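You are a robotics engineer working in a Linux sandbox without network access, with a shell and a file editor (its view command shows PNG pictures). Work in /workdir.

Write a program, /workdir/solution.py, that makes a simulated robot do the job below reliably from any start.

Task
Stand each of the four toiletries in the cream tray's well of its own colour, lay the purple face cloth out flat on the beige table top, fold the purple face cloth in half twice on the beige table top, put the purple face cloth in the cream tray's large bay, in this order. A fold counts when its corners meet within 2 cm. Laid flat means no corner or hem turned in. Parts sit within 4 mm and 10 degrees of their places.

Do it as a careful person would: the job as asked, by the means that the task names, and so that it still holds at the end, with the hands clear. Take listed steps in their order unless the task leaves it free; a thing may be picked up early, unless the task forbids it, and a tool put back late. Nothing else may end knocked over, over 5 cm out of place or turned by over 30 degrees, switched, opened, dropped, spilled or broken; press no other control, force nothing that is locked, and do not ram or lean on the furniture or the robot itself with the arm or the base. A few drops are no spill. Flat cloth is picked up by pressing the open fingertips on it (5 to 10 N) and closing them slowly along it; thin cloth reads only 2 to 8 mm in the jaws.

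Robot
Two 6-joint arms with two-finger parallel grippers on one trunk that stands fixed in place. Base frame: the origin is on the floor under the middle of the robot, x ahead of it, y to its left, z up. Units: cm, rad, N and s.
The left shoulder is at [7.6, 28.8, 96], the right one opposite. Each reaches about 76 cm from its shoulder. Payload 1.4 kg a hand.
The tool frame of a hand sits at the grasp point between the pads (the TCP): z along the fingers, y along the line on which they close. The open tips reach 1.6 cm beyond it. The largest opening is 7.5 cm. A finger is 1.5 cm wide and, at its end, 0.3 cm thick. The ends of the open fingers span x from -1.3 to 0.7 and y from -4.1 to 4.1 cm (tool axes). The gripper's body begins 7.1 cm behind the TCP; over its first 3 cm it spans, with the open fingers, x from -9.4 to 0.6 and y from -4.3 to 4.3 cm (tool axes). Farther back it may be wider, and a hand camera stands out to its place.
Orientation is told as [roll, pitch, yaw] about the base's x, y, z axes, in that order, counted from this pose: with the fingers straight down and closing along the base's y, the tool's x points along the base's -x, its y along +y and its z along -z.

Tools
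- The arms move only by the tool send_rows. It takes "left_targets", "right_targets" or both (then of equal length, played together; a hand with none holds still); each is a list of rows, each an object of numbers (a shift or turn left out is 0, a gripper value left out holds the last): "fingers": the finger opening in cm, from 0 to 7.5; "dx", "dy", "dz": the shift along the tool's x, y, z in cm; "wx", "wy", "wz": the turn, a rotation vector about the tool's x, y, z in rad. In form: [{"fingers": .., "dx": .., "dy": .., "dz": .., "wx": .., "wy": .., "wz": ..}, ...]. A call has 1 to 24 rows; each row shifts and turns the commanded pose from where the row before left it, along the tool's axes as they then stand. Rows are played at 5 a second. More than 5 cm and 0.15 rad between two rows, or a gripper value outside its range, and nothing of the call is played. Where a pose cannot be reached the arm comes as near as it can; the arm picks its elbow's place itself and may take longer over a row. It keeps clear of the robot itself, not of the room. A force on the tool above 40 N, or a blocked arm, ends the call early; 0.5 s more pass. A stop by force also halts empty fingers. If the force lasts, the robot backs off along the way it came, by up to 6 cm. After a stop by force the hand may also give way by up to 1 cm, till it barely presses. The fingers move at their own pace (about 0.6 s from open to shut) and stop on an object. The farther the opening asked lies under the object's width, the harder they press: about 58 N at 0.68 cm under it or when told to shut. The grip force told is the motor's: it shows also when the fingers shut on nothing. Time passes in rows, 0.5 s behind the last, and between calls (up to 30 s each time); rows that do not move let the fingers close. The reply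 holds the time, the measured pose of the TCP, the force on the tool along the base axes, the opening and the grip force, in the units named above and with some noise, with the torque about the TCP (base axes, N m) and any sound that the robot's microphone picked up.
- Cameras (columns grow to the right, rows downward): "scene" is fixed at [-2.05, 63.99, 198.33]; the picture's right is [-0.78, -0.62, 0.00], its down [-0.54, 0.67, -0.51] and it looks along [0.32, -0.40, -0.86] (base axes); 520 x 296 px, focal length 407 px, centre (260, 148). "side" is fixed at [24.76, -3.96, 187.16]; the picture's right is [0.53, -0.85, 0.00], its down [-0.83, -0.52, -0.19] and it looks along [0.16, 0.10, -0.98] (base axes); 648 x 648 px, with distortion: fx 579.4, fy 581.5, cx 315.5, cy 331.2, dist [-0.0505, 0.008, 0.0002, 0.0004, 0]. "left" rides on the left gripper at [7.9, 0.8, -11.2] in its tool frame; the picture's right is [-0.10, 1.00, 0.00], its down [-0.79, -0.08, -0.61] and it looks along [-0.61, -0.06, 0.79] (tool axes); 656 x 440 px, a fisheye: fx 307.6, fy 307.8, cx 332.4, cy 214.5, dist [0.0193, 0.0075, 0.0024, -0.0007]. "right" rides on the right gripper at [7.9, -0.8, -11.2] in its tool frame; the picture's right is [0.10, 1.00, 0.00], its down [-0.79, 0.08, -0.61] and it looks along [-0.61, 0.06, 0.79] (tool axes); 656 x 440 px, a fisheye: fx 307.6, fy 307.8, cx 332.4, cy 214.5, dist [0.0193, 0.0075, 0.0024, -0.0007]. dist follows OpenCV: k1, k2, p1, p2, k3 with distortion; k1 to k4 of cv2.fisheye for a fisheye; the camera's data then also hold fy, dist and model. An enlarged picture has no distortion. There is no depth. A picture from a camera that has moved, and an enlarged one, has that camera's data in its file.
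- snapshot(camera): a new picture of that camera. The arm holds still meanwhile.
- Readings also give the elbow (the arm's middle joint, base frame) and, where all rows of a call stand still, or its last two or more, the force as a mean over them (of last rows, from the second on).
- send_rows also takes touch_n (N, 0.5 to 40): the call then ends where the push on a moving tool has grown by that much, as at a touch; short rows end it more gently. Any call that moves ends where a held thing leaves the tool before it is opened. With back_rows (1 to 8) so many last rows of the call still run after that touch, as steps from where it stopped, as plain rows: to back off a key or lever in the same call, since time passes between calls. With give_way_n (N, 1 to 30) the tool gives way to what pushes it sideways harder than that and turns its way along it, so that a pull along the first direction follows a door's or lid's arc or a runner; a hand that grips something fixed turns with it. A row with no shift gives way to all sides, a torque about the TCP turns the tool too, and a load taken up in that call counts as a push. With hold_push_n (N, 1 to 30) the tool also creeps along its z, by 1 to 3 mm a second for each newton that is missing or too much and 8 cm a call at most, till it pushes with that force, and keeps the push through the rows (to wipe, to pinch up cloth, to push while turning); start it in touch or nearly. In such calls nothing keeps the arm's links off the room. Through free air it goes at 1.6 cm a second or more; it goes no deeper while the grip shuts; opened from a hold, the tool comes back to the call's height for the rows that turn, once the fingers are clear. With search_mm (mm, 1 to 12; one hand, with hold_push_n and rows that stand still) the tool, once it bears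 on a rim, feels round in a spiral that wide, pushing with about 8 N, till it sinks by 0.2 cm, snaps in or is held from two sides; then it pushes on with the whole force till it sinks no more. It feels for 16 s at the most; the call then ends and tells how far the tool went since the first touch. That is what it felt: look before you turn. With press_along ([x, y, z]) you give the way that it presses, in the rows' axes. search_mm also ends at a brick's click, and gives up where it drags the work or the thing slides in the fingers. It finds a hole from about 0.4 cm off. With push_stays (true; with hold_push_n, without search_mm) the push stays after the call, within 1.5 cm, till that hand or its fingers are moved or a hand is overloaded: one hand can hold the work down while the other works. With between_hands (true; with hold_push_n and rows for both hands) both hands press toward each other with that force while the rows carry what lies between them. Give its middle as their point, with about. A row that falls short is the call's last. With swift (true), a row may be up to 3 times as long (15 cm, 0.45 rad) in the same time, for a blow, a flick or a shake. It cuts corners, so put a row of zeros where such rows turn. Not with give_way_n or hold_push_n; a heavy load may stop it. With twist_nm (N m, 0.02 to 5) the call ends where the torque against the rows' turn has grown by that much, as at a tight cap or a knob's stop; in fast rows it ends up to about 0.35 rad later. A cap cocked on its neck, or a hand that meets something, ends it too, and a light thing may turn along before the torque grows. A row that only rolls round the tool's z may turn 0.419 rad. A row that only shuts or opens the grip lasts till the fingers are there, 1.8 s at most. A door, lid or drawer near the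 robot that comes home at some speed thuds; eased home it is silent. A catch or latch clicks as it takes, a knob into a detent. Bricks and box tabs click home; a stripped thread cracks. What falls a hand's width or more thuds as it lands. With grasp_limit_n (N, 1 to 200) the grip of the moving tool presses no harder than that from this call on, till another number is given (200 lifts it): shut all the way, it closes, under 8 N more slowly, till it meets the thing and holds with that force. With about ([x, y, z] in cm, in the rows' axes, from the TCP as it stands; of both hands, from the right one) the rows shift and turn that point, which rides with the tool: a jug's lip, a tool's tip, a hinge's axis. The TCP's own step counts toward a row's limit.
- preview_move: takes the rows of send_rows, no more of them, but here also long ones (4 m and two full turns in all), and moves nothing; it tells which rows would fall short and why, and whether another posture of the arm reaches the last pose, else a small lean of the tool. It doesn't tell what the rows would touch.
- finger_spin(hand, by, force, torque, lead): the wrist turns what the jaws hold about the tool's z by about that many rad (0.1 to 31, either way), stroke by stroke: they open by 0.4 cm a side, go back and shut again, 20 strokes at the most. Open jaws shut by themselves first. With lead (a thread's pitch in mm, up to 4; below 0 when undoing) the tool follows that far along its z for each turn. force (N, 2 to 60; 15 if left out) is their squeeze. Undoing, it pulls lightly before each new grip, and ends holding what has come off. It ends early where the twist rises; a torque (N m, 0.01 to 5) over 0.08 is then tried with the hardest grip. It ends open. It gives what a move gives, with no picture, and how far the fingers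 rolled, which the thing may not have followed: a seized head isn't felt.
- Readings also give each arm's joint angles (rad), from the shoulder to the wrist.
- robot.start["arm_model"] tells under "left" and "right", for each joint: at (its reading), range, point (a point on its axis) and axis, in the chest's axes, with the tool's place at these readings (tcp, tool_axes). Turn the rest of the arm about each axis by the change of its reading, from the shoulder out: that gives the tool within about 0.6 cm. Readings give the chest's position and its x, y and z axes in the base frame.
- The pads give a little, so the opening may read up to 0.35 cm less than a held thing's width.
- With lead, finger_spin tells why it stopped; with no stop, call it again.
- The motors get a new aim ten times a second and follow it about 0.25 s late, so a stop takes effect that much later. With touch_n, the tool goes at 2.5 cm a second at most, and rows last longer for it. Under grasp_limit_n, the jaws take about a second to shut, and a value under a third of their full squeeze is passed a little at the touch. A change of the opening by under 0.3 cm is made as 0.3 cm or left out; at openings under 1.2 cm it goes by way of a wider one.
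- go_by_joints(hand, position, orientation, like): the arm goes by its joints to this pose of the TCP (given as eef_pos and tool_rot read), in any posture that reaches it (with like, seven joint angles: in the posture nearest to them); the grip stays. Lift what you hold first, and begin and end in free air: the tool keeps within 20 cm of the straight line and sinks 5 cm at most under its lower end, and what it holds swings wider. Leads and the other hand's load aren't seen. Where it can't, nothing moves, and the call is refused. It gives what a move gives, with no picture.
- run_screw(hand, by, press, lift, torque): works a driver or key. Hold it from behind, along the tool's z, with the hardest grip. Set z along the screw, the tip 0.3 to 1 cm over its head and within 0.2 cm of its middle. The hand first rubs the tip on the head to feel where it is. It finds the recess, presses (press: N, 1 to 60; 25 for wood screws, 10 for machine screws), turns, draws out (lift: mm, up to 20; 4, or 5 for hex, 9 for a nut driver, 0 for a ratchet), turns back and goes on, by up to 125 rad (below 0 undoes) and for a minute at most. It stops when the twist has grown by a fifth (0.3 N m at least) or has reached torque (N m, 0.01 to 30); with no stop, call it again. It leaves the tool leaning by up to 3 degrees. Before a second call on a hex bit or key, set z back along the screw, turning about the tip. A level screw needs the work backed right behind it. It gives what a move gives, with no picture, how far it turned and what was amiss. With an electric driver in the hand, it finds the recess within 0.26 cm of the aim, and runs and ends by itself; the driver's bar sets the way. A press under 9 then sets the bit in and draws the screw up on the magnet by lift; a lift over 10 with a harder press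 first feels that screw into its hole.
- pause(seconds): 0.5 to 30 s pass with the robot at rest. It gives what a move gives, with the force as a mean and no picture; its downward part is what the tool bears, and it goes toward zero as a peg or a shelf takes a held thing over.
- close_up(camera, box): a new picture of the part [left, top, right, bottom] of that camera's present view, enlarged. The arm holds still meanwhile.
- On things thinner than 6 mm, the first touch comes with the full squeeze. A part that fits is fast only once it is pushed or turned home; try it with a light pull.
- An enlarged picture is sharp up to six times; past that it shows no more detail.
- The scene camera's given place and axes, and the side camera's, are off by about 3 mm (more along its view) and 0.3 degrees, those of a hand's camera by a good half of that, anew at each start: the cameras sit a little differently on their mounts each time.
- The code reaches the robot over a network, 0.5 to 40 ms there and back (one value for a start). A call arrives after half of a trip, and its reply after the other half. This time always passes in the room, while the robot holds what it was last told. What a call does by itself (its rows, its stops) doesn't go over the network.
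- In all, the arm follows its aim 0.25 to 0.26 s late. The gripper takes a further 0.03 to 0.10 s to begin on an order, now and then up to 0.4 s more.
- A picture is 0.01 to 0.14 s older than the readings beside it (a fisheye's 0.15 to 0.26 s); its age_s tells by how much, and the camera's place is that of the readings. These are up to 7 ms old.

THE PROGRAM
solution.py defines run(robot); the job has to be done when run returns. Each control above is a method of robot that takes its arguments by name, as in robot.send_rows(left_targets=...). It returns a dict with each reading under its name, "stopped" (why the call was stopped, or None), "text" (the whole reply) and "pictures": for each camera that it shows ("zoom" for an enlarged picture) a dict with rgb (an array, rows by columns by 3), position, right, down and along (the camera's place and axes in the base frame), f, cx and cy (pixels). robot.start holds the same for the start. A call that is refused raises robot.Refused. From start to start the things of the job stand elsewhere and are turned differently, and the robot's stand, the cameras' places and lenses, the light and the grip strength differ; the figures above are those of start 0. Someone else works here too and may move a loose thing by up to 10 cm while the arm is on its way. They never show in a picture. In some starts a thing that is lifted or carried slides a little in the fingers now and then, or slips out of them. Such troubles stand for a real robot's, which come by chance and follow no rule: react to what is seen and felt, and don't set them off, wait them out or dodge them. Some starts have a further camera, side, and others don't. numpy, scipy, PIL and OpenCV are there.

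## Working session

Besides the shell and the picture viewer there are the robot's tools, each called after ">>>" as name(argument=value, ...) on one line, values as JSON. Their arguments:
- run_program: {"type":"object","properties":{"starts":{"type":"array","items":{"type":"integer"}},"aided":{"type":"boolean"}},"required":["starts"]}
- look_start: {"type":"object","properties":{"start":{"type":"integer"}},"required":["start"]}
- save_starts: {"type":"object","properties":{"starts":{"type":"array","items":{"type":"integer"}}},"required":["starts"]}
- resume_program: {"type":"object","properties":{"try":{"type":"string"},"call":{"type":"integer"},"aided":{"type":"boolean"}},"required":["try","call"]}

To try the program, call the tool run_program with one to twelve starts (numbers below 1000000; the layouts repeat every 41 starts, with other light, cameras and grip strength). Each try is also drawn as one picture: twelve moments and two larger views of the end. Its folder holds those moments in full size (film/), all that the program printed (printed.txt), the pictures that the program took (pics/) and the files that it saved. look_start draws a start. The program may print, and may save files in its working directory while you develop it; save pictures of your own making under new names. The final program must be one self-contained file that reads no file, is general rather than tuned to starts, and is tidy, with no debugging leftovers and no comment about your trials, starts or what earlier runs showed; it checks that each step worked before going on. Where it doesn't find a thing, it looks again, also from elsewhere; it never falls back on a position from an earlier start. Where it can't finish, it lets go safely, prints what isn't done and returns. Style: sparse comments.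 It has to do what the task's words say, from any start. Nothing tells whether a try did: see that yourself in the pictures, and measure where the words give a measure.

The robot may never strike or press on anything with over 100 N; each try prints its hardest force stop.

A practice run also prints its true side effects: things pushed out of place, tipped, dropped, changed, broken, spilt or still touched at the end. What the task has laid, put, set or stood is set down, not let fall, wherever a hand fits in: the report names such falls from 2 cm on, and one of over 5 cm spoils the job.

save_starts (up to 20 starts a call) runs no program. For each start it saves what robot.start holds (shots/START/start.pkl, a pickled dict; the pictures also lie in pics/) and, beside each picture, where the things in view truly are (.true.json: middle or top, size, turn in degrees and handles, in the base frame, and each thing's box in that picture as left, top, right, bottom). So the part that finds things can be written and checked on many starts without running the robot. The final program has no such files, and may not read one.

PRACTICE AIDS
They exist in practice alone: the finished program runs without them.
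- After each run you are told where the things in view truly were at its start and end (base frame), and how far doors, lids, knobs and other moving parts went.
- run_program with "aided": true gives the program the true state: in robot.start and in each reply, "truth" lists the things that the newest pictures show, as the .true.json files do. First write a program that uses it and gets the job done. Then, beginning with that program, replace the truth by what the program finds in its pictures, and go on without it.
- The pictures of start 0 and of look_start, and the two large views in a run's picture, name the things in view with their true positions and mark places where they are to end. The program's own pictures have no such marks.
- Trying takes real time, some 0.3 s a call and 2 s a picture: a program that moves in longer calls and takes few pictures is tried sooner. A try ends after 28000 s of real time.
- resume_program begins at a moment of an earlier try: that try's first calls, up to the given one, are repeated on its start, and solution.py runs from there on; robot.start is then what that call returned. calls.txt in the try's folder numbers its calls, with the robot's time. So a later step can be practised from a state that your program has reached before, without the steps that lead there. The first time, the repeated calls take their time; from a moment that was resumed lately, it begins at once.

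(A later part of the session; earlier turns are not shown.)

```bash
cd /workdir && cat src/h_outline.py src/j_cloth.py
```

```text
class Corner:
    """A point of the cloth's outline: its place, the ways along its two edges and how far these run straight."""

    def __init__(self, ring, seen, k, step):
        def stretch(sign, start, end):
            return ring[(k + sign * np.arange(round(start / step), round(end / step) + 1)) % len(ring)]

        lines = []
        for sign in (1, -1):
            points = stretch(sign, 0.8, 3.6)
            way = np.linalg.svd(points - points.mean(0))[2][0]
            lines.append((points.mean(0), way * np.sign(way @ (points[-1] - points[0]))))
        (a, u), (b, v) = lines
        self.edges, self.inward = np.array([u, v]), unit(u + v)
        self.angle = math.acos(np.clip(u @ v, -1, 1))
        apex = a + u * np.linalg.lstsq(np.c_[u, -v], b - a, rcond=1e-3)[0][0]
        self.blunt = norm(ring - apex).min()
        self.at = apex if self.blunt < 0.6 else ring[k]
        self.runs = []
        for sign in (1, -1):
            points = stretch(sign, 0.8, 32) - self.at
            bulge = np.abs(np.tril(left_of(unit(points)) @ points.T)).max(1)
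            self.runs.append(norm(points[np.argmax(np.r_[bulge > 0.3 + 0.025 * norm(points), True]) - 1]))
        self.seen = seen[(k + np.arange(-8, 9)) % len(ring)].mean() > 0.7

    @property
    def squareness(self):
        """About 1 for one of the cloth's own corners lying free, less for the end of a fold."""
        right = math.exp(-((self.angle - np.pi / 2) / 0.3) ** 2)
        return right * (0.5 + 0.25 * np.minimum(np.array(self.runs) / 10, 1).sum()) / (1 + (self.blunt / 0.8) ** 2)


class Outline:
    """The cloth's outline on the table top, merged from some views."""
    CELL, STEP = 0.15, 0.2

    def __init__(self, views, centre, half=36.0, z=TABLE_Z + 0.3):
        self.views = views
        self.origin = np.asarray(centre[:2]) - half
        cells = self.origin + self.CELL * np.stack(np.mgrid[:2 * half / self.CELL, :2 * half / self.CELL], -1)
        cloth, bare = np.zeros((2,) + cells.shape[:2], bool)
        for view in views:
            purple = view.colour('purple')
            clear = ~purple & ~view.hidden & (view.table | view.colour('red') | ~view.by_fingers) & (view.value > 30)
            close = norm(cells - view.origin[:2]) < 1.9 * (view.origin[2] - z)
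            found = view.at(blur(np.dstack([purple, clear]), 0.7), lifted(cells, z)) > 0.5
            cloth |= found[..., 0] & close
            bare |= found[..., 1] & close
        parts = blobs(grown(grown(cloth & ~bare, -1), 1), 20 / self.CELL ** 2)
        self.found, self.corners = bool(parts), []
        if not parts:
            return
        self.mask = ndimage.binary_fill_holes(parts[0])
        self.area, self.centre = self.mask.sum() * self.CELL ** 2, cells[self.mask].mean(0)
        pixels = max(cv2.findContours(self.mask.astype(np.uint8), cv2.RETR_EXTERNAL, cv2.CHAIN_APPROX_NONE)[0], key=len)[:, 0, ::-1]
        seen = grown(bare & ~self.mask, 5)[tuple(pixels.T)]
        ring = ndimage.gaussian_filter1d(cells[tuple(pixels.T)], 1.2, axis=0, mode='wrap')
        length = np.r_[0, np.cumsum(norm(np.diff(ring, axis=0)))]
        even = np.arange(0, length[-1], self.STEP)
        self.ring = np.stack([np.interp(even, length, c) for c in ring.T], -1)
        self.seen = np.interp(even, length, seen) > 0.5
        ahead, back = (np.roll(self.ring, k, 0) - self.ring for k in (-10, 10))
        bend = wrap(bearing(ahead) - bearing(-back))
        bend *= np.sign(bend.sum())
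        peaks = np.nonzero((bend == ndimage.maximum_filter1d(bend, 21, mode='wrap')) & (bend > 0.6))[0]
        self.corners = [c for c in (Corner(self.ring, self.seen, k, self.STEP) for k in peaks) if c.seen]

    def nearest(self, xy, within):
        near = [c for c in self.corners if norm(c.at - xy) < within]
        return min(near, key=lambda c: norm(c.at - xy), default=None)

    def box(self):
        """The rectangle that fits best, as its four corners, and how far the outline strays from it near each of them."""
        (x, y), size, angle = cv2.minAreaRect(self.ring.astype(np.float32))
        pose, half = np.array([x, y, rad(angle)]), np.array(size) / 2
        local = within(pose, self.ring)
        side = np.argmin(np.c_[half - local, half + local], 1)
        lines = []
        for k in range(4):
            points = self.ring[side == k] if (side == k).sum() > 5 else self.ring
            vx, vy, px, py = cv2.fitLine(points.astype(np.float32), cv2.DIST_HUBER, 0.2, 0.01, 0.01).ravel()
            lines.append((np.array([-vy, vx]), vx * py - vy * px))
        corners = np.array([np.linalg.lstsq(np.array([a[0], b[0]]), np.array([a[1], b[1]]), rcond=1e-3)[0]
                            for a, b in zip(lines, lines[1:] + lines[:1])], float)
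        return corners, norm(corners[:, None] - self.ring).min(1)


def corner_near(view, xy, within):
    """The squarest corner that a close view shows about `xy`, or None."""
    close = Outline([view], xy, 14)
    near = [c for c in close.corners if norm(c.at - xy) < within and abs(c.angle - np.pi / 2) < 0.45]
    return min(near, key=lambda c: c.at[0] + c.blunt, default=None)


def hem_shift(view, edge, inward):
    """How far inward of `edge` a close view shows the cloth's outline; None if it shows none there."""
    close = Outline([view], edge, 12)
    if not close.found:
        return None
    local = within(np.r_[edge, bearing(inward)], close.ring[close.seen])
    local = local[(np.abs(local[:, 0]) < 3.5) & (np.abs(local[:, 1]) < 4.5)]
    return np.median(local[:, 0]) if len(local) > 8 else None


def lower_length(view, corner, way, along, radius):
    """How far a fold of this radius lies from the lower layer's hem, beside that hem's corner; None if the view hides either."""
    close = Outline([view], corner + 7 * (way + along), 22)
    if not close.found:
        return None
    u, v = (close.ring - corner) @ way, (close.ring - corner) @ along
    straight = close.seen & (np.abs(np.roll(u, 4) - np.roll(u, -4)) < 0.6) & (v > 0.5) & (v < 8)
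    hem, fold = u[straight & (np.abs(u) < 3.5)], u[straight & (np.abs(u - 16) < 6)]
    view.dbg = close.ring[straight]
    if min(len(hem), len(fold)) < 6:
        return None
    slope = (np.median(fold) - (view.origin[:2] - corner) @ way) / (view.origin[2] - TABLE_Z)
    return np.median(fold) - slope * (radius - 0.3) - radius * (math.hypot(1, slope) - 1) - np.median(hem)


def best_place(bot, red):
    """(score, middle) of the best place for the flat cloth, with the red tray at the pose `red`."""
    world, half = bot.world, CLOTH_SIDE / 2
    middles = np.stack(np.mgrid[42.5:52:1.0, -20:22:0.5], -1).reshape(-1, 2)
    edge = middles[:, None] + sides([half, half], 13, 0)[0]
    gaps = [world.on_table(edge) - 0.5, world.from_leaflet(edge) - 0.5, box_distance(within(world.pose('kit'), edge), KIT_HALF)]
    if red is not None:
        gaps.append(box_distance(within(red, edge), RED_HALF))
    room = np.min(gaps, (0, 2))
    reach = np.max([norm(middles + [half - 1.3, np.sign(arm.kin.base[1]) * (half - 1.3)] - arm.kin.base) for arm in bot.arms], 0)
    score = np.minimum(room, 3.5) + 0.1 * np.minimum(room, 7) - 0.05 * reach - np.maximum(reach - 58, 0) - 0.1 * np.abs(middles[:, 0] - 44.5)
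    return score.max(), middles[score.argmax()]


class Flattener:
    """Works the cloth toward lying flat at its place, one move at a time."""

    def __init__(self, hands):
        self.hands, self.bot = hands, hands.bot
        self.held_at = self.own_corners = np.zeros((0, 2))
        self.inset, self.lightly = 2.0, 0.0

    def worth(self, corner):
        fresh = norm(self.held_at - corner.at).min(initial=9) > 4
        own = norm(self.own_corners - corner.at).min(initial=9) < 5
        return corner.squareness * (1 if fresh else 0.7) + 0.25 * fresh * (corner.angle < 2.2) + 0.6 * own

    def pair_worth(self, a, b):
        """How likely the cloth is to hang flat when held at these two corners."""
        span = norm(a.at - b.at)
        straight = min(max((run for run, edge in zip(c.runs, c.edges) if edge @ (o.at - c.at) > 0.95 * span), default=0) for c, o in ((a, b), (b, a)))
        return self.worth(a) + self.worth(b) + 0.4 * min(straight / span, 1) - 0.15 * max(span - CLOTH_SIDE - 1.5, 0)

    def axes(self, arm, corner):
        heading = arm.heading(corner.at)
        yaw = heading + wrap(bearing(corner.edges[0]) - heading, np.pi / 2) if self.lightly else None
        return self.hands.pinch_axes(arm, corner.at + self.inset * corner.inward, yaw)

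    def best_pair(self, outline):
        """The two corners to lift the cloth by, {arm: (corner, tool axes)}; None if it has to be drawn over first."""
        hands, left, right = self.hands, self.bot.left, self.bot.right
        pairs = sorted(((self.pair_worth(a, b), a, b) for a, b in itertools.permutations(outline.corners, 2)
                        if a.at[1] > b.at[1] and norm(a.at - b.at) > 10), key=lambda p: -p[0])
        for worth, a, b in pairs:
            if worth < pairs[0][0] - 0.45:
                break
            spots = {arm: c.at + self.inset * c.inward for arm, c in ((left, a), (right, b))}
            axes = {left: self.axes(left, a), right: self.axes(right, b)}
            if all(np.isfinite(cost) for cost, _ in axes.values()):
                if hands.apart({arm: by_tip(lifted(spots[arm], 75), R) for arm, (_, R) in axes.items()}) > 2.0:
                    return {left: (a, axes[left][1]), right: (b, axes[right][1])}
        return None

    def draw_over(self, outline, place, high):
        """Drags the cloth by its best corner across its place, so that the rest of it trails within the other hand's reach."""
        hands, options = self.hands, []
        side = 1 if outline.centre[1] < place[1] else -1
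        for corner, arm in itertools.product(outline.corners, self.bot.arms):
            start = corner.at + self.inset * corner.inward
            cost, R = self.axes(arm, corner)
            for x, beyond in itertools.product((34, 38, 42, 46), (12, 8, 4, 0, -4)):
                goal = np.array([x, place[1] + side * beyond])
                if norm(goal - arm.kin.base) < 59 and (high or norm(goal - start) > 6):
                    room = self.bot.world.clearance(lifted(np.linspace(start, goal, 8)[2:], 75)).min()
                    detour = 0.01 * abs(x - start[0]) - 0.02 * beyond - 0.03 * min(room, 8)
                    options.append((0.3 * cost - self.worth(corner) + 0.01 * start[0] + detour, corner, arm, R, goal))
        cost, corner, arm, R, goal = min(options, key=lambda o: o[0], default=[np.inf] * 5)
        if not np.isfinite(cost):
            raise Trouble('no corner of the cloth can be reached')
        self.bot.make_way(arm, corner.at, goal, place - [0, side * 12])
        hands.pinch({arm: (corner, R)}, self.inset, self.lightly)
        start, yaw = arm.tip[:2], facing(R)
        stops = [(start + (goal - start) * t, z) for t, z in zip(np.linspace(0, 1, 6), (76.5, 77.5, 77.5, 77.5, 77, 74.9))]
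        if self.bot.world.clearance(lifted(np.linspace(start, goal, 20)[1:], 76)).min() < 4:
            stops = [(start, 84)] + [(xy, 84) for xy, _ in stops[1:]] + stops[-1:]
        if high:
            back = np.array([goal[0], place[1] - side * 8])
            stops = [(start, 80), (start, 96), ((start + back) / 2, 105)]
            stops += [(back + (goal - back) * t, z) for t, z in ((0, 107), (0.3, 94), (0.6, 83), (0.9, 77), (1, 74.9))]
        hands.carry({arm: [hands.carrying(arm, lifted(xy, z), yaw + t * wrap(arm.heading(goal) - yaw))
                           for (xy, z), t in zip(stops, np.linspace(0, 1, len(stops)))]}, step=3.0)
        hands.release([arm])
        self.held_at, self.own_corners = np.zeros((0, 2)), goal[None] if high else np.zeros((0, 2))
        return (place + goal) / 2 if high else (outline.centre + goal - start + goal) / 2

    def spread(self, pair, place):
        """Lifts the cloth with both hands, draws it taut and lays it down with the side up that was up."""
        bot, hands, arms = self.bot, self.hands, self.bot.arms
        corners = hands.pinch(pair, self.inset, self.lightly)
        line = bot.left.tip[:2] - bot.right.tip[:2]
        away = sum(corner.inward for corner in corners.values()) @ left_of(unit(line)) > 0.3
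        span, end = norm(line), place[0] + (1 if away else -1) * (CLOTH_SIDE / 2 - 1.2)
        yaws = {arm: np.clip(facing(arm.pose[1]) + np.pi / 2 - bearing(line), -0.6, 0.6) for arm in arms}

        def hangs_free(x):
            hem = lifted(np.c_[np.full(7, x), place[1] + np.linspace(-15, 15, 7)], 78)
            tips = {arm: np.array([x, place[1] + np.sign(arm.kin.base[1]) * 11, 108]) for arm in arms}
            return x > 26 and bot.world.clearance(hem).min() > 1 and all(hands.reaching(arm, tip, yaws[arm]) for arm, tip in tips.items())

        tops = end + (-1 if away else 1) * np.arange(31.0, 15, -1.5)
        top = next(filter(hangs_free, tops), tops[-1])

        def through(*stops):
            return {arm: [hands.carrying(arm, [x, place[1] + np.sign(arm.kin.base[1]) * apart / 2, z], yaws[arm]) for x, z, apart in stops]
                    for arm in arms}

        middle = np.clip((bot.left.tip[0] + bot.right.tip[0]) / 2, 36, 55)
        ways = through((middle, 90, span - 1), ((middle + top) / 2, 100, span - 1), (top, 108, span - 1))
        hands.carry({arm: [hands.carrying(arm, arm.tip + 4 * UP, facing(arm.pose[1]))] + way for arm, way in ways.items()}, 3.0, 1)
        for span in np.arange(min(span + 1, 42), 43, 2.0):
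            hands.carry(through((top, 108, span)), rest=1)
            taut = norm(bot.left.tip - bot.right.tip)
            trace('stretch', bot, span, taut, away)
            if span - taut > 1.3:
                break
        stops = ((-0.03, 106), (0.33, 90), (0.7, 79.5), (0.96, 76), (1, 74.9))
        hands.carry(through(*((top + t * (end - top), z, taut + 0.2) for t, z in stops)), rest=1)
        self.held_at, self.own_corners = np.array([arm.tip[:2] for arm in arms]), np.zeros((0, 2))
        hands.release(arms)
        return place

    def advance(self, outline, place, folds):
        """Makes the next move, and tells where the cloth should lie after it. Well inside a corner, only the top layer is caught."""
        self.inset, self.lightly, stacked = 4.3 if folds else 2.0, 0.5 * folds, folds == 2
        pair = None if stacked else self.best_pair(outline)
        return self.spread(pair, place) if pair else self.draw_over(outline, place, stacked)
```

```bash
cd /workdir && cat src/f_bot.py src/y_full.py src/x_trace.py
```

```text
class Trouble(Exception):
    """A step did not work; the caller looks again and has another try."""


class Hopeless(Exception):
    """Further tries would not help."""


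class Bot:
    """Moves the hands to true poses and takes corrected pictures."""

    def __init__(self, robot):
        pictures = robot.start['pictures']
        self.room_views = [FixedView(pictures[name]) for name in ('scene', 'side') if name in pictures]
        self.robot, self.world = robot, World(find_table(self.room_views))
        self.left, self.right = self.arms = [Arm(n, robot.start, self.world) for n in ('left', 'right')]
        self.stopped, self.forced = None, False

    def other(self, arm):
        return self.right if arm is self.left else self.left

    def send(self, rows, **options):
        try:
            reply = self.robot.send_rows(**{arm.name + '_targets': r for arm, r in rows.items()}, **options)
        except self.robot.Refused as refusal:
            raise Trouble(f'refused: {refusal}')
        for arm in self.arms:
            arm.read(reply)
        self.stopped = reply['stopped'] or next((str(v) for k, v in reply.items() if 'out of reach' in k), None)
        self.forced = bool(reply['stopped']) and 'held thing' not in self.stopped
        trace('send', self, rows, reply)
        return self.stopped is None

    def play(self, paths, step=4.0, fingers=None, rest=0, press=False, **options):
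        """Runs the hands together through lists of poses. With `press` the next move starts from this one's aim."""
        aims = {arm: [arm.aim or (arm.read_p, arm.read_R)] + [arm.as_read(*pose) for pose in path] for arm, path in paths.items()}
        rows = {arm: [] for arm in aims}
        for i in range(max(map(len, aims.values())) - 1):
            legs = {arm: (a[min(i, len(a) - 1)], a[min(i + 1, len(a) - 1)]) for arm, a in aims.items()}
            need = max(rows_between(a, b, step) for a, b in legs.values())
            for arm, (a, b) in legs.items():
                p, R = blend(a, b, np.linspace(0, 1, math.ceil(need) + 1)) if need > 0.003 else ([], [])
                for k in range(len(p) - 1):
                    values = np.r_[R[k].T @ (p[k + 1] - p[k]), rotvec(R[k].T @ R[k + 1])]
                    rows[arm].append(dict(zip(('dx', 'dy', 'dz', 'wx', 'wy', 'wz'), values.tolist())))
        for arm, r in rows.items():
            r += [{} for _ in range(max(rest, not r))]
            if fingers is not None:
                r[0]['fingers'] = float(fingers)
            arm.aim = None
        for i in range(0, len(r), 24):
            if not self.send({arm: r[i:i + 24] for arm, r in rows.items()}, **options):
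                return False
        for arm in aims:
            arm.aim = aims[arm][-1] if press else None
        return True

    def move(self, arm, p, R=None, **options):
        return self.play({arm: [(np.asarray(p, float), arm.pose[1] if R is None else R)]}, **options)

    def rise(self, heights, **options):
        """Raises hands to these heights, {arm: z}."""
        paths = {}
        for arm, z in heights.items():
            levels = np.linspace(arm.pose[0][2], z, 2 + int(max(z - arm.pose[0][2], 0) / 2.4))[1:]
            paths[arm] = list(zip(*arm.kin.forward(arm.column(arm.joints(), levels))[:2]))
        return self.play(paths, **options)

    def grip(self, arms, opening, rest=1):
        self.send({arm: [{'fingers': float(opening)}] + [{} for _ in range(rest)] for arm in arms})

    def go(self, goals, fingers=None, rest=1):
        """Takes hands to poses in free air along planned ways; one after the other if they hinder each other."""
        def astray(arm):
            return norm(arm.pose[0] - goals[arm][0]) > 2.0 or norm(rotvec(arm.pose[1].T @ goals[arm][1])) > 0.15

        cramped = fingers is not None and any(arm.gaps(arm.joints(), fingers) < 1 and fingers > arm.opening + 0.3 for arm in goals)
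        for attempt, arms in enumerate([list(goals)] + [[arm] for arm in goals] * 2):
            if attempt and not astray(arms[0]):
                continue
            step = 3.0 if any(arm.held for arm in arms) else 4.6
            paths = {arm: arm.route(*goals[arm], max(arm.opening, 0 if cramped else fingers or 0), step) for arm in arms}
            for arm, path in paths.items():
                arm.slack = np.zeros(6)
                if path is None:
                    raise Trouble(f'no free way for the {arm.name} hand')
            self.play(paths, step, None if cramped else fingers, rest)
            if self.forced or any(arm.held and not arm.holds() for arm in arms):
                raise Trouble(f'stopped on the way: {self.stopped}')
        if any(astray(arm) for arm in goals):
            raise Trouble(f'a hand falls short: {self.stopped}')
        if cramped:
            self.grip(goals, fingers, 2)

    def settle(self, arm, p, R, within=0.1):
        """Repeats a short move till the soft joints have got there."""
        for _ in range(4):
            self.move(arm, p, R, step=2.5, rest=1)
            if norm(arm.pose[0] - p) < within or self.stopped:
                break

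    def park(self, *arms):
        goals = {}
        for arm in arms:
            heading = 1.0 * np.sign(arm.kin.base[1])
            p = lifted(arm.kin.base + 19 * toward(heading), 99.0)
            if norm(arm.pose[0] - p) > 3:
                goals[arm] = p, tool(heading)
        if goals:
            self.go(goals, rest=0)

    def make_way(self, arm, *places):
        other = self.other(arm)
        if any(np.sign(other.kin.base[1]) * (other.pose[0][1] - p[1]) < 32 for p in places):
            self.park(other)

    def look(self, arm):
        view = View(self.robot.snapshot(camera=arm.name)['pictures'][arm.name], arm.tint)
        arm.tint = view.tint
        other = self.other(arm)
        view.hidden |= view.behind(*other.balls(other.joints(), other.opening))
        self.world.digest(arm, view)
        trace('look', self, arm, view)
        return view

    def enlarge(self, arm, point, half):
        """A sharp picture of what lies within `half` cm of a point."""
        view = self.look(arm)
        uv, size = view.project(point), half * view.focal[0] / norm(point - view.origin)
        box = np.clip([uv - size, uv + size], 0, view.raw.shape[1::-1]).astype(int).ravel().tolist()
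        picture = self.robot.close_up(camera=arm.name, box=box)['pictures']['zoom']
        close = FixedView({**picture, 'position': view.origin, **dict(zip(('right', 'down', 'along'), view.axes.T))})
        close.tint = view.tint
        return close

    def lookout(self, arm, target, turned=0.0, ahead=14.0, height=98.0):
        """A free pose whose camera has `target` in plain view, about `ahead` cm in front of it."""
        heading = arm.heading(target)
        yaw, lean, away, z = (a.ravel() for a in np.meshgrid(heading + turned + rad([0, -20, 20, -45, 45, -70, 70]), rad([0, 15, 30]),
                                                             [ahead, ahead + 6, ahead + 13, ahead + 21], [height, height - 4]))
        R = tool(yaw, lean)
        p = lifted(target[:2] - toward(yaw) * (away + 20 * lean)[:, None], z) - (R @ CAMERA) * [1, 1, 0]
        cost = np.abs(yaw - heading - turned) + lean + (away - ahead) / 10 + (height - z) / 10
        cost[arm.room(p, R, 7.5, flying=True) < 2] = np.inf
        if not np.isfinite(cost.min()):
            raise Trouble(f'no place to look from for the {arm.name} hand')
        return p[cost.argmin()], R[cost.argmin()]

    def watch(self, targets, turned=0.0, ahead=14.0):
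        """Views of places on the table, {arm: xy}."""
        goals = {arm: self.lookout(arm, np.asarray(xy, float), turned, ahead) for arm, xy in targets.items()}
        if len(goals) == 2 and norm(goals[self.left][0] - goals[self.right][0]) < 30:
            return [view for arm in goals for view in self.watch({arm: targets[arm]}, turned, ahead)]
        if len(goals) == 1:
            self.make_way(*goals.keys(), *(g[0] for g in goals.values()))
        self.go(goals, None if any(arm.held for arm in goals) else 7.5, rest=2)
        return [self.look(arm) for arm in goals]

    def scan(self, first=(), turned=0.0):
        """Views of the places `first`, then of all the table, one after another."""
        right_edge = self.world.pose('table')[1] - TABLE_SIZE[1] / 2
        columns = right_edge + np.array([14, 36, 58, 80, 100])
        for x, y in [xy[:2] for xy in first] + [(38, y) for y in columns] + [(60, y) for y in columns[::-1]]:
            try:
                yield from self.watch({self.left if y > 3 else self.right: [x, y]}, turned)
            except Trouble:
                continue


def run(robot):
    spy(robot)
    bot = Bot(robot)
    try:
        job = Toiletries(bot)
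        persist(lambda: job.survey() or True, 2)
        say('found', job.world.loose, job.world.leaflet)
        if persist(job.step, 20):
            say('BOTTLES', _S['calls'], truth_bottles())
            cloth = Cloth(bot, np.median(job.cloth, 0) if len(job.cloth) else None)
            print('cloth', persist(cloth.step, 13), 'tray', persist(cloth.tray.put_back, 4))
        bot.park(*bot.arms)
    except Exception:
        print(traceback.format_exc()[-600:])
    print('filled', len(bot.world.filled), _S['t'], _S['calls'], round(time.time() - _S['t0']))


import pickle, time, traceback
_log = open('log.txt', 'w') if __name__ != '__main__' else None
_S = dict(t=0, n=0, T={}, t0=time.time(), calls=0)
np.set_printoptions(suppress=True, linewidth=200, precision=2)
NAMES = dict(blue='shower gel bottle', orange='shampoo bottle', pink='hand cream jar', green='deodorant stick')


def say(*a):
    _log.write('%5.1f ' % _S['t'] + ' '.join(str(round(x, 2) if isinstance(x, float) else x) for x in a) + '\n'); _log.flush()


def spy(robot):
    for name in ('send_rows', 'snapshot', 'pause', 'close_up'):
        def wrapped(_f=getattr(robot, name), **k):
            r = _f(**k); _S['calls'] += 1
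            for t in r.get('truth', []): _S['T'][t['name']] = t
            _S['t'] = r.get('time_s', _S['t'])
            return r
        setattr(robot, name, wrapped)
    for t in robot.start.get('truth', []): _S['T'][t['name']] = t


def draw(o,C=None,size=300,half=24,marks=()):
    g=np.stack(np.meshgrid(np.linspace(half,-half,size),np.linspace(half,-half,size)),-1)[...,::-1]+o.centre
    im=np.zeros((size,size,3))
    for v in o.views[::-1]:
        s=v.at(v.raw,lifted(g,74.3));ok=np.isfinite(s[...,0])&((v.at(v.hidden,lifted(g,74.3))<.5)|(im.sum(2)==0));im[ok]=s[ok]
    im=im.astype(np.uint8).copy();px=lambda p:tuple(((half-(np.array(p)[:2]-o.centre))[::-1]*size/2/half).astype(int).tolist())
    for p,s in zip(o.ring[::3],o.seen[::3]):im[min(max(px(p)[1],0),size-1),min(max(px(p)[0],0),size-1)]=(0,255,0) if s else (255,0,0)
    for c in o.corners:cv2.circle(im,px(c.at),3,(0,255,255),1);cv2.putText(im,'%.0f'%(10*c.squareness),px(c.at-3*c.inward),0,.4,(0,0,0),1)
    if C is not None:
        for i,p in enumerate(C):cv2.circle(im,px(p),2,(255,255,0),-1);cv2.putText(im,str(i),px(np.array(p[:2])+[.5,-.7]),0,.35,(255,255,0),1)
    for p in marks:cv2.drawMarker(im,px(p),(255,0,0),1,8,1)
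    return im


def corners():
    return np.array(_S['T']['purple face cloth']['own_corners']) if 'purple face cloth' in _S['T'] else None


def keep(im, tag):
    _S['k'] = _S.get('k', 0) + 1
    cv2.imwrite('c%02d_%s.png' % (_S['k'], tag), np.ascontiguousarray(im[:, :, ::-1]))
    return _S['k']


def trace(kind, bot, *a):
    if kind == 'send':
        rows, reply = a
        say('  send', _S['calls'], [(m.name[0], len(r), m.pose[0].round(2).tolist(), m.opening, m.force.round().tolist()) for m, r in rows.items()], (bot.stopped or '')[:110])
        if _S.get('cine'):
            cine(bot, _S['cine'])
    elif kind == 'look':
        arm, v = a; _S['n'] += 1; W = bot.world
        pickle.dump(dict(x=W.x, known=W.known, filled=W.filled, loose=W.loose, leaflet=W.leaflet, cov=W.cov, slack=arm.slack, calls=_S['calls'], origin=v.origin, axes=v.axes, tint=v.tint, arm=arm.name, pose=arm.pose, held=arm.held,
                         pic=dict(rgb=cv2.imencode('.jpg', v.raw[:, :, ::-1], [1, 97])[1], f=v.focal[0], fy=v.focal[1], cx=v.centre[0], cy=v.centre[1], dist=v.dist), T=_S['T']), open('v%03d.pkl' % _S['n'], 'wb'))
        say(' look', _S['n'], arm.name, [len(g[1]) for g in v.fit.lines], v.confirms, 'kit', W.pose('kit'), 'red', W.pose('red'), 'sl', np.degrees(arm.slack).round(1), 'real', round(time.time() - _S['t0']))
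    elif kind == 'load':
        arm, v, foot, axis, share = a; c = arm.held[0]; t = _S['T'].get(NAMES[c]); k = _S['T'].get('cream shower kit tray')
        seat = placed(bot.world.pose('kit'), well(c)); extra = ''
        if t and k: extra = 'true', np.array(t['centre'][:2]) - placed(np.r_[k['centre'][:2], rad(k['yaw'])], well(c)), t.get('foot_top_z'), t.get('tilt')
        say(' load', c, 'off', foot[:2] - seat, 'z', foot[2], 'tilt', np.degrees(axis[:2]), 'moved', foot - arm.load()[1], 'share', share, *extra)
    elif kind == 'outline':
        o = a[0]; k = keep(draw(o, corners()), 'o'); t = _S['T'].get('purple face cloth', {})
        pickle.dump(dict(ring=o.ring, seen=o.seen, T=t, views=list(range(_S['n'] - len(o.views) + 1, _S['n'] + 1)), centre=o.centre), open('o%02d.pkl' % k, 'wb'))
        say('OUTLINE', k, 'seen', o.seen.mean(), 'area', o.area / CLOTH_SIDE ** 2, 'open', t.get('lies_open'), t.get('own_corners'), 'call', _S['calls'])
    elif kind == 'close':
        arm, o, old, c = a
        if o.found:
            o.centre = old.at; k = keep(draw(o, corners(), half=8, marks=[old.at]), 'n')
        say(' close', arm.name, _S.get('k'), 'shift', c and c.at - old.at, c and c.squareness, 'true', corners() is not None and norm(corners()[:, :2] - (c or old).at).min())
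    elif kind == 'pinch':
        say(' PINCH', [(m.name[0], m.opening, (m.tip - lifted(xy, 0)).round(1).tolist(), m.force.round().tolist(), round(math.degrees(facing(R))), round(math.degrees(math.acos(min(1, -R[2, 2]))))) for m, (xy, R) in a[0].items()])
    elif kind == 'under':
        arm, o, end, c = a
        if o.found:
            o.centre = end; keep(draw(o, corners(), half=8, marks=[end]), 'u')
        say(' under', arm.name, _S.get('k'), 'shift', c and c.at - end, c and c.squareness, 'true', cs())
    elif kind == 'laid':
        say(' laid', [(m.name[0], (m.tip - lifted(xy, 0)).round(1).tolist()) for m, xy in a[0].items()], cs())
    elif kind == 'lower':
        say(' LOWER', _S['calls'], [(m.name[0], l and round(float(l), 2), round(float(a[1][m]), 1), m.opening) for m, l in a[0].items()], 'view', _S['n'], cs())
    elif kind == 'scoop':
        say(' SCOOP', [(m.name[0], m.opening, round(float((m.tip[:2] - e) @ i), 1), round(math.degrees(facing(R))), round(math.degrees(math.acos(min(1, -R[2, 2])))), m.force.round().tolist()) for m, (e, i, R) in a[0].items()], cs())
    elif kind == 'peek':
        v, xy, outward = a; _S['k'] = _S.get('k', 0) + 1; p = dict(v.picture); p['rgb'] = cv2.imencode('.png', p['rgb'][:, :, ::-1])[1]
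        pickle.dump(dict(pic=p, C=corners(), at=xy, outward=outward, tint=v.tint, view=_S['n'], stage=_S.get('stage')), open('z%02d.pkl' % _S['k'], 'wb'))
        say(' peek', _S['k'], xy, (v.picture['position'] - lifted(xy, 75)).round(1))
    elif kind == 'mid':
        spots, ahead = a; c = corners()[:, :2]
        if min(m.opening for m in spots) > 2:
            q = near_and_far(c); _S['idx'] = np.array([[norm(c - p).argmin() for p in pair] for pair in q]); _S['mids'] = q.mean(0)
        say(' MID', [(m.name[0], 'aim', round(float((xy - mid) @ ahead), 2), 'tip', round(float((m.tip[:2] - mid) @ ahead), 2), round(float((m.tip[:2] - mid) @ left_of(ahead)), 1), m.opening) for (m, (xy, R)), mid in zip(spots.items(), _S['mids'])], 'sides', norm(c[_S['idx'][0]] - c[_S['idx'][1]]), 'z', corners()[_S['idx'].ravel(), 2], 'view', _S['n'])
    elif kind == 'held':
        cc, holds = a; c = corners()
        if c is not None:
            top = [norm(c[:, :2] - cc[m].at).argmin() for m in bot.arms]
            _S['idx'] = np.array([top, [[j for j in ((t + 1) % 4, (t + 3) % 4) if j not in top][0] for t in top]])
        say(' HELD', [(m.name[0], h.round(2).tolist(), m.opening) for m, h in holds.items()])
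    elif kind == 'lower corners':
        c = corners()
        say(' UNDER', _S['calls'], _S['n'], [k and ((k.at - xy).round(1).tolist(), round(k.squareness, 2)) for k, xy in zip(*a)], c is not None and ('err', [k and (k.at - t[:2]).round(1).tolist() for k, t in zip(a[0], c[_S['idx'][1]])], c[_S['idx'][1]].round(1).tolist()))
    elif kind == 'placed':
        say(' PLACED', [(m.name[0], (m.tip - lifted(xy, 0)).round(1).tolist(), m.opening) for m, xy in a[0].items()], corners() is not None and (fold1()[0], corners()[_S['idx'][1], :2].round(1).tolist()))
    elif kind == 'glance':
        if _S.get('filming'): [bot.look(m) for m in bot.arms]
    elif kind == 'film':
        if _S.get('filming'):
            film(bot.robot, a[0][:2] - [8, 0], 20, cam='scene')
    elif kind == 'stage':
        _S['stage'] = a
        say('STAGE', _S['calls'], *a, corners() is not None and spread4(), cs())
    elif kind == 'trouble':
        say('TROUBLE', _S['calls'], str(a[0])[:150], '' if isinstance(a[0], Trouble) else traceback.format_exc()[-900:])
    else:
        say(kind, _S['calls'], *a)


def cs():
    c = corners()
    return None if c is None else c.round(1).tolist()


def truth_bottles():
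    k = _S['T'].get('cream shower kit tray')
    return k and {c: ((np.array(_S['T'][n]['centre'][:2]) - placed(np.r_[k['centre'][:2], rad(k['yaw'])], well(c))).round(1).tolist(), _S['T'][n]['foot_top_z'][0]) for c, n in NAMES.items()}


def film(robot, centre, half=22, tag='f', cam=None):
    cam = cam or ('side' if _S.get('side', True) else 'scene')
    if cam not in _S:
        try:
            _S[cam] = robot.snapshot(camera=cam)['pictures'][cam]
        except robot.Refused:
            _S['side'] = False
            return film(robot, centre, half, tag)
    p = _S[cam]
    d = lifted(centre, 77) - p['position']; z = d @ p['along']
    u, v, s = p['cx'] + p['f'] * (d @ p['right']) / z, p['cy'] + p['f'] * (d @ p['down']) / z, p['f'] * half / z
    h, w = p['rgb'].shape[:2]
    im = robot.close_up(camera=cam, box=[int(max(u - s, 0)), int(max(v - s, 0)), int(min(u + s, w)), int(min(v + s, h))])['pictures']['zoom']['rgb']
    k = keep(cv2.resize(im, None, fx=400 / max(im.shape), fy=400 / max(im.shape), interpolation=cv2.INTER_AREA), tag)
    say('FILM', k, {a: b for a, b in _S['T'].get('purple face cloth', {}).items() if a not in ('name', 'corners')})


def revive(robot, run, call=10 ** 9):
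    import glob
    spy(robot)
    robot.start['pictures'] = pickle.load(open('/workdir/shots/0/start.pkl', 'rb'))['pictures']
    bot = Bot(robot); W = bot.world
    ds = [pickle.load(open(f, 'rb')) for f in sorted(glob.glob('/workdir/runs/%s/v*.pkl' % run))]
    d = [d for d in ds if d.get('calls', 0) <= call][-1]
    W.x, W.known, W.filled, W.loose, W.leaflet = d['x'], d['known'], d['filled'], d.get('loose', {}), d.get('leaflet')
    W.cov = d.get('cov', np.diag(np.square(([0.002] * 6 + [0.002] * 3 + [0.1] * 3) * 2 + [0.1, 0.1, 0.001] + [0.1, 0.1, 0.005] * 2)))
    for arm in bot.arms:
        arm.tint = [e['tint'] for e in ds if e['arm'] == arm.name][0]
    return bot


def spread4():
    c = corners()[:, :2]
    D = np.sort([norm(a - b) for a, b in itertools.combinations(c, 2)])
    return D.round(1).tolist()


def variant():
    import os
    for k in range(1000):
        try:
            os.mkdir('/workdir/view/lock%d' % k)
            return k
        except FileExistsError:
            pass


def layers(order, way):
    """corners L1..L4 relative to L1: (u away from the robot, v outward, z)"""
    c = corners()[list(order)]; d = c[:, :2] - c[0, :2]; u = left_of(way) * np.sign(left_of(way)[0])
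    return 'L1', c[0].round(1).tolist(), 'L2..4', np.c_[d @ u, d @ way, c[:, 2]][1:].round(1).tolist(), 'spread', spread4()[-1]


def zoom_dump(bot, arm, view, c, half=4.5, tag='z'):
    uv = view.project(c); h = half * view.focal[0] / norm(c - view.origin)
    box = np.clip([uv[0] - h, uv[1] - h, uv[0] + h, uv[1] + h], 0, [656, 440] * 2).astype(int).tolist()
    z = bot.robot.close_up(camera=arm.name, box=box)['pictures']['zoom']
    _S['k'] = _S.get('k', 0) + 1
    pickle.dump(dict(rgb=cv2.imencode('.png', z['rgb'][:, :, ::-1])[1], f=z['f'], cx=z['cx'], cy=z['cy'], origin=view.origin, axes=view.axes, C=corners(), at=c, tint=view.tint, tag=tag, view=_S['n']), open('z%02d.pkl' % _S['k'], 'wb'))
    return z


def own(order):
    """like layers, in the frame of the stack's own lower sheet is not known: distances only"""
    c = corners()[list(order)]
    return {'%d%d' % (i + 1, j + 1): round(float(norm(c[i, :2] - c[j, :2])), 1) for i, j in itertools.combinations(range(4), 2)}, c.round(1).tolist()


def cine(bot, arm, box=(150, 60, 510, 420)):
    time.sleep(0.25)
    im = bot.robot.close_up(camera=arm.name, box=list(box))['pictures']['zoom']['rgb']
    k = keep(np.clip(cv2.resize(im, (420, 420), interpolation=cv2.INTER_AREA) * 1.3, 0, 255).astype(np.uint8), 'c')
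    say('CINE', k, arm.tip.round(1).tolist(), arm.opening, corners()[list(_S['order'])].round(1).tolist(), spread4()[-1])


def fold1():
    """top corner minus bottom corner, left and right: (u away from the robot, v to the left, z)"""
    c = corners(); top, bottom = c[_S['idx'][0]], c[_S['idx'][1]]
    v = unit((bottom[0] - bottom[1])[:2]); d = (top - bottom)[:, :2]
    return np.c_[d @ -left_of(v), d @ v, top[:, 2], bottom[:, 2]].round(1).tolist(), 'hems', norm((top[0] - top[1])[:2]).round(1), norm((bottom[0] - bottom[1])[:2]).round(1), 'idx', _S['idx'].ravel()


def fold2(side):
    """side: the lifted one (0 left); L1..L4"""
    (t0, t1), (b0, b1) = _S['idx'] if side == 0 else _S['idx'][:, ::-1]
    return layers((b1, t1, t0, b0), np.array([0, -1.0 if side == 0 else 1.0]))
```

```bash
cd /workdir && cat dev/mid.py; cat src/y_lab.py; cat dev/ev.sh
```

```text
import sys,glob,re; sys.path.insert(0,'dev')
from lib import *
E=[]
for d in sorted(glob.glob('runs/04[34]_*')):
    for l in open(d+'/log.txt'):
        if ' MID' in l and '7.' in l.split('sides')[0][-12:]:
            n=int(l.split('view')[1]); out=[]
            for k in (n-1,n):
                v=load_view('%s/v%03d.pkl'%(d,k)); D=pickle.load(open('%s/v%03d.pkl'%(d,k),'rb'))
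                if isinstance(v,tuple): v=v[0]
                C=np.array(D['T']['purple face cloth']['own_corners'])[:,:2]; q=near_and_far(C); j=0 if D['arm']=='left' else 1
                ahead=unit((q[1]-q[0]).sum(0)); inw=unit(q[0,1-j]-q[0,j])
                a=hem_shift(v,q[0,j]+5.5*inw,ahead); b=hem_shift(v,q[1,j]+5.5*inw,-ahead)
                out.append(None if a is None or b is None else (round((a-b)/2,2),round(a+b,2)))
                if out[-1]: E.append(out[-1])
            print(d[5:],n,out)
print(np.mean(E,0),np.std(E,0))


def run(robot):
    bot = revive(robot, '044_start76', 56); k = variant()
    cloth = Cloth(bot, corners()[:, :2].mean(0)); hands, folder = cloth.hands, cloth.folder
    pin = [2.0, 2.0, 2.0, 2.0][k]
    hands.SCOOPS[1] = (pin, 4.0, rad([5, 12]), 0.135)
    try:
        o = cloth.look(); place = best_place(bot, bot.world.pose('red'))[1]; side = 0; _S['filming'] = True
        cloth.open_corners = folder.first_fold(*folder.first_fold_grips(o), np.array([32.5, place[1], 0]), side); cloth.centre = cloth.open_corners.mean(0) + [7, 0]
        say('F1', _S['calls'], _S['n'], *fold1())
        for arm in bot.arms: bot.look(arm)
    except Exception as e:
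        trace('trouble', None, e)
    print(_S['t'], _S['calls'], round(time.time() - _S['t0']))
#!/bin/bash
# events of a run without sends and looks: ev.sh RUN [pattern]
grep -vE '^ *[0-9.]+ +(send|look|slid|load|seated|close|stretch) ' /workdir/runs/$1/log.txt | sed -e 's/np.float64//g; s/array//g' | grep -E "${2:-.}" | cut -c1-${W:-170}
```

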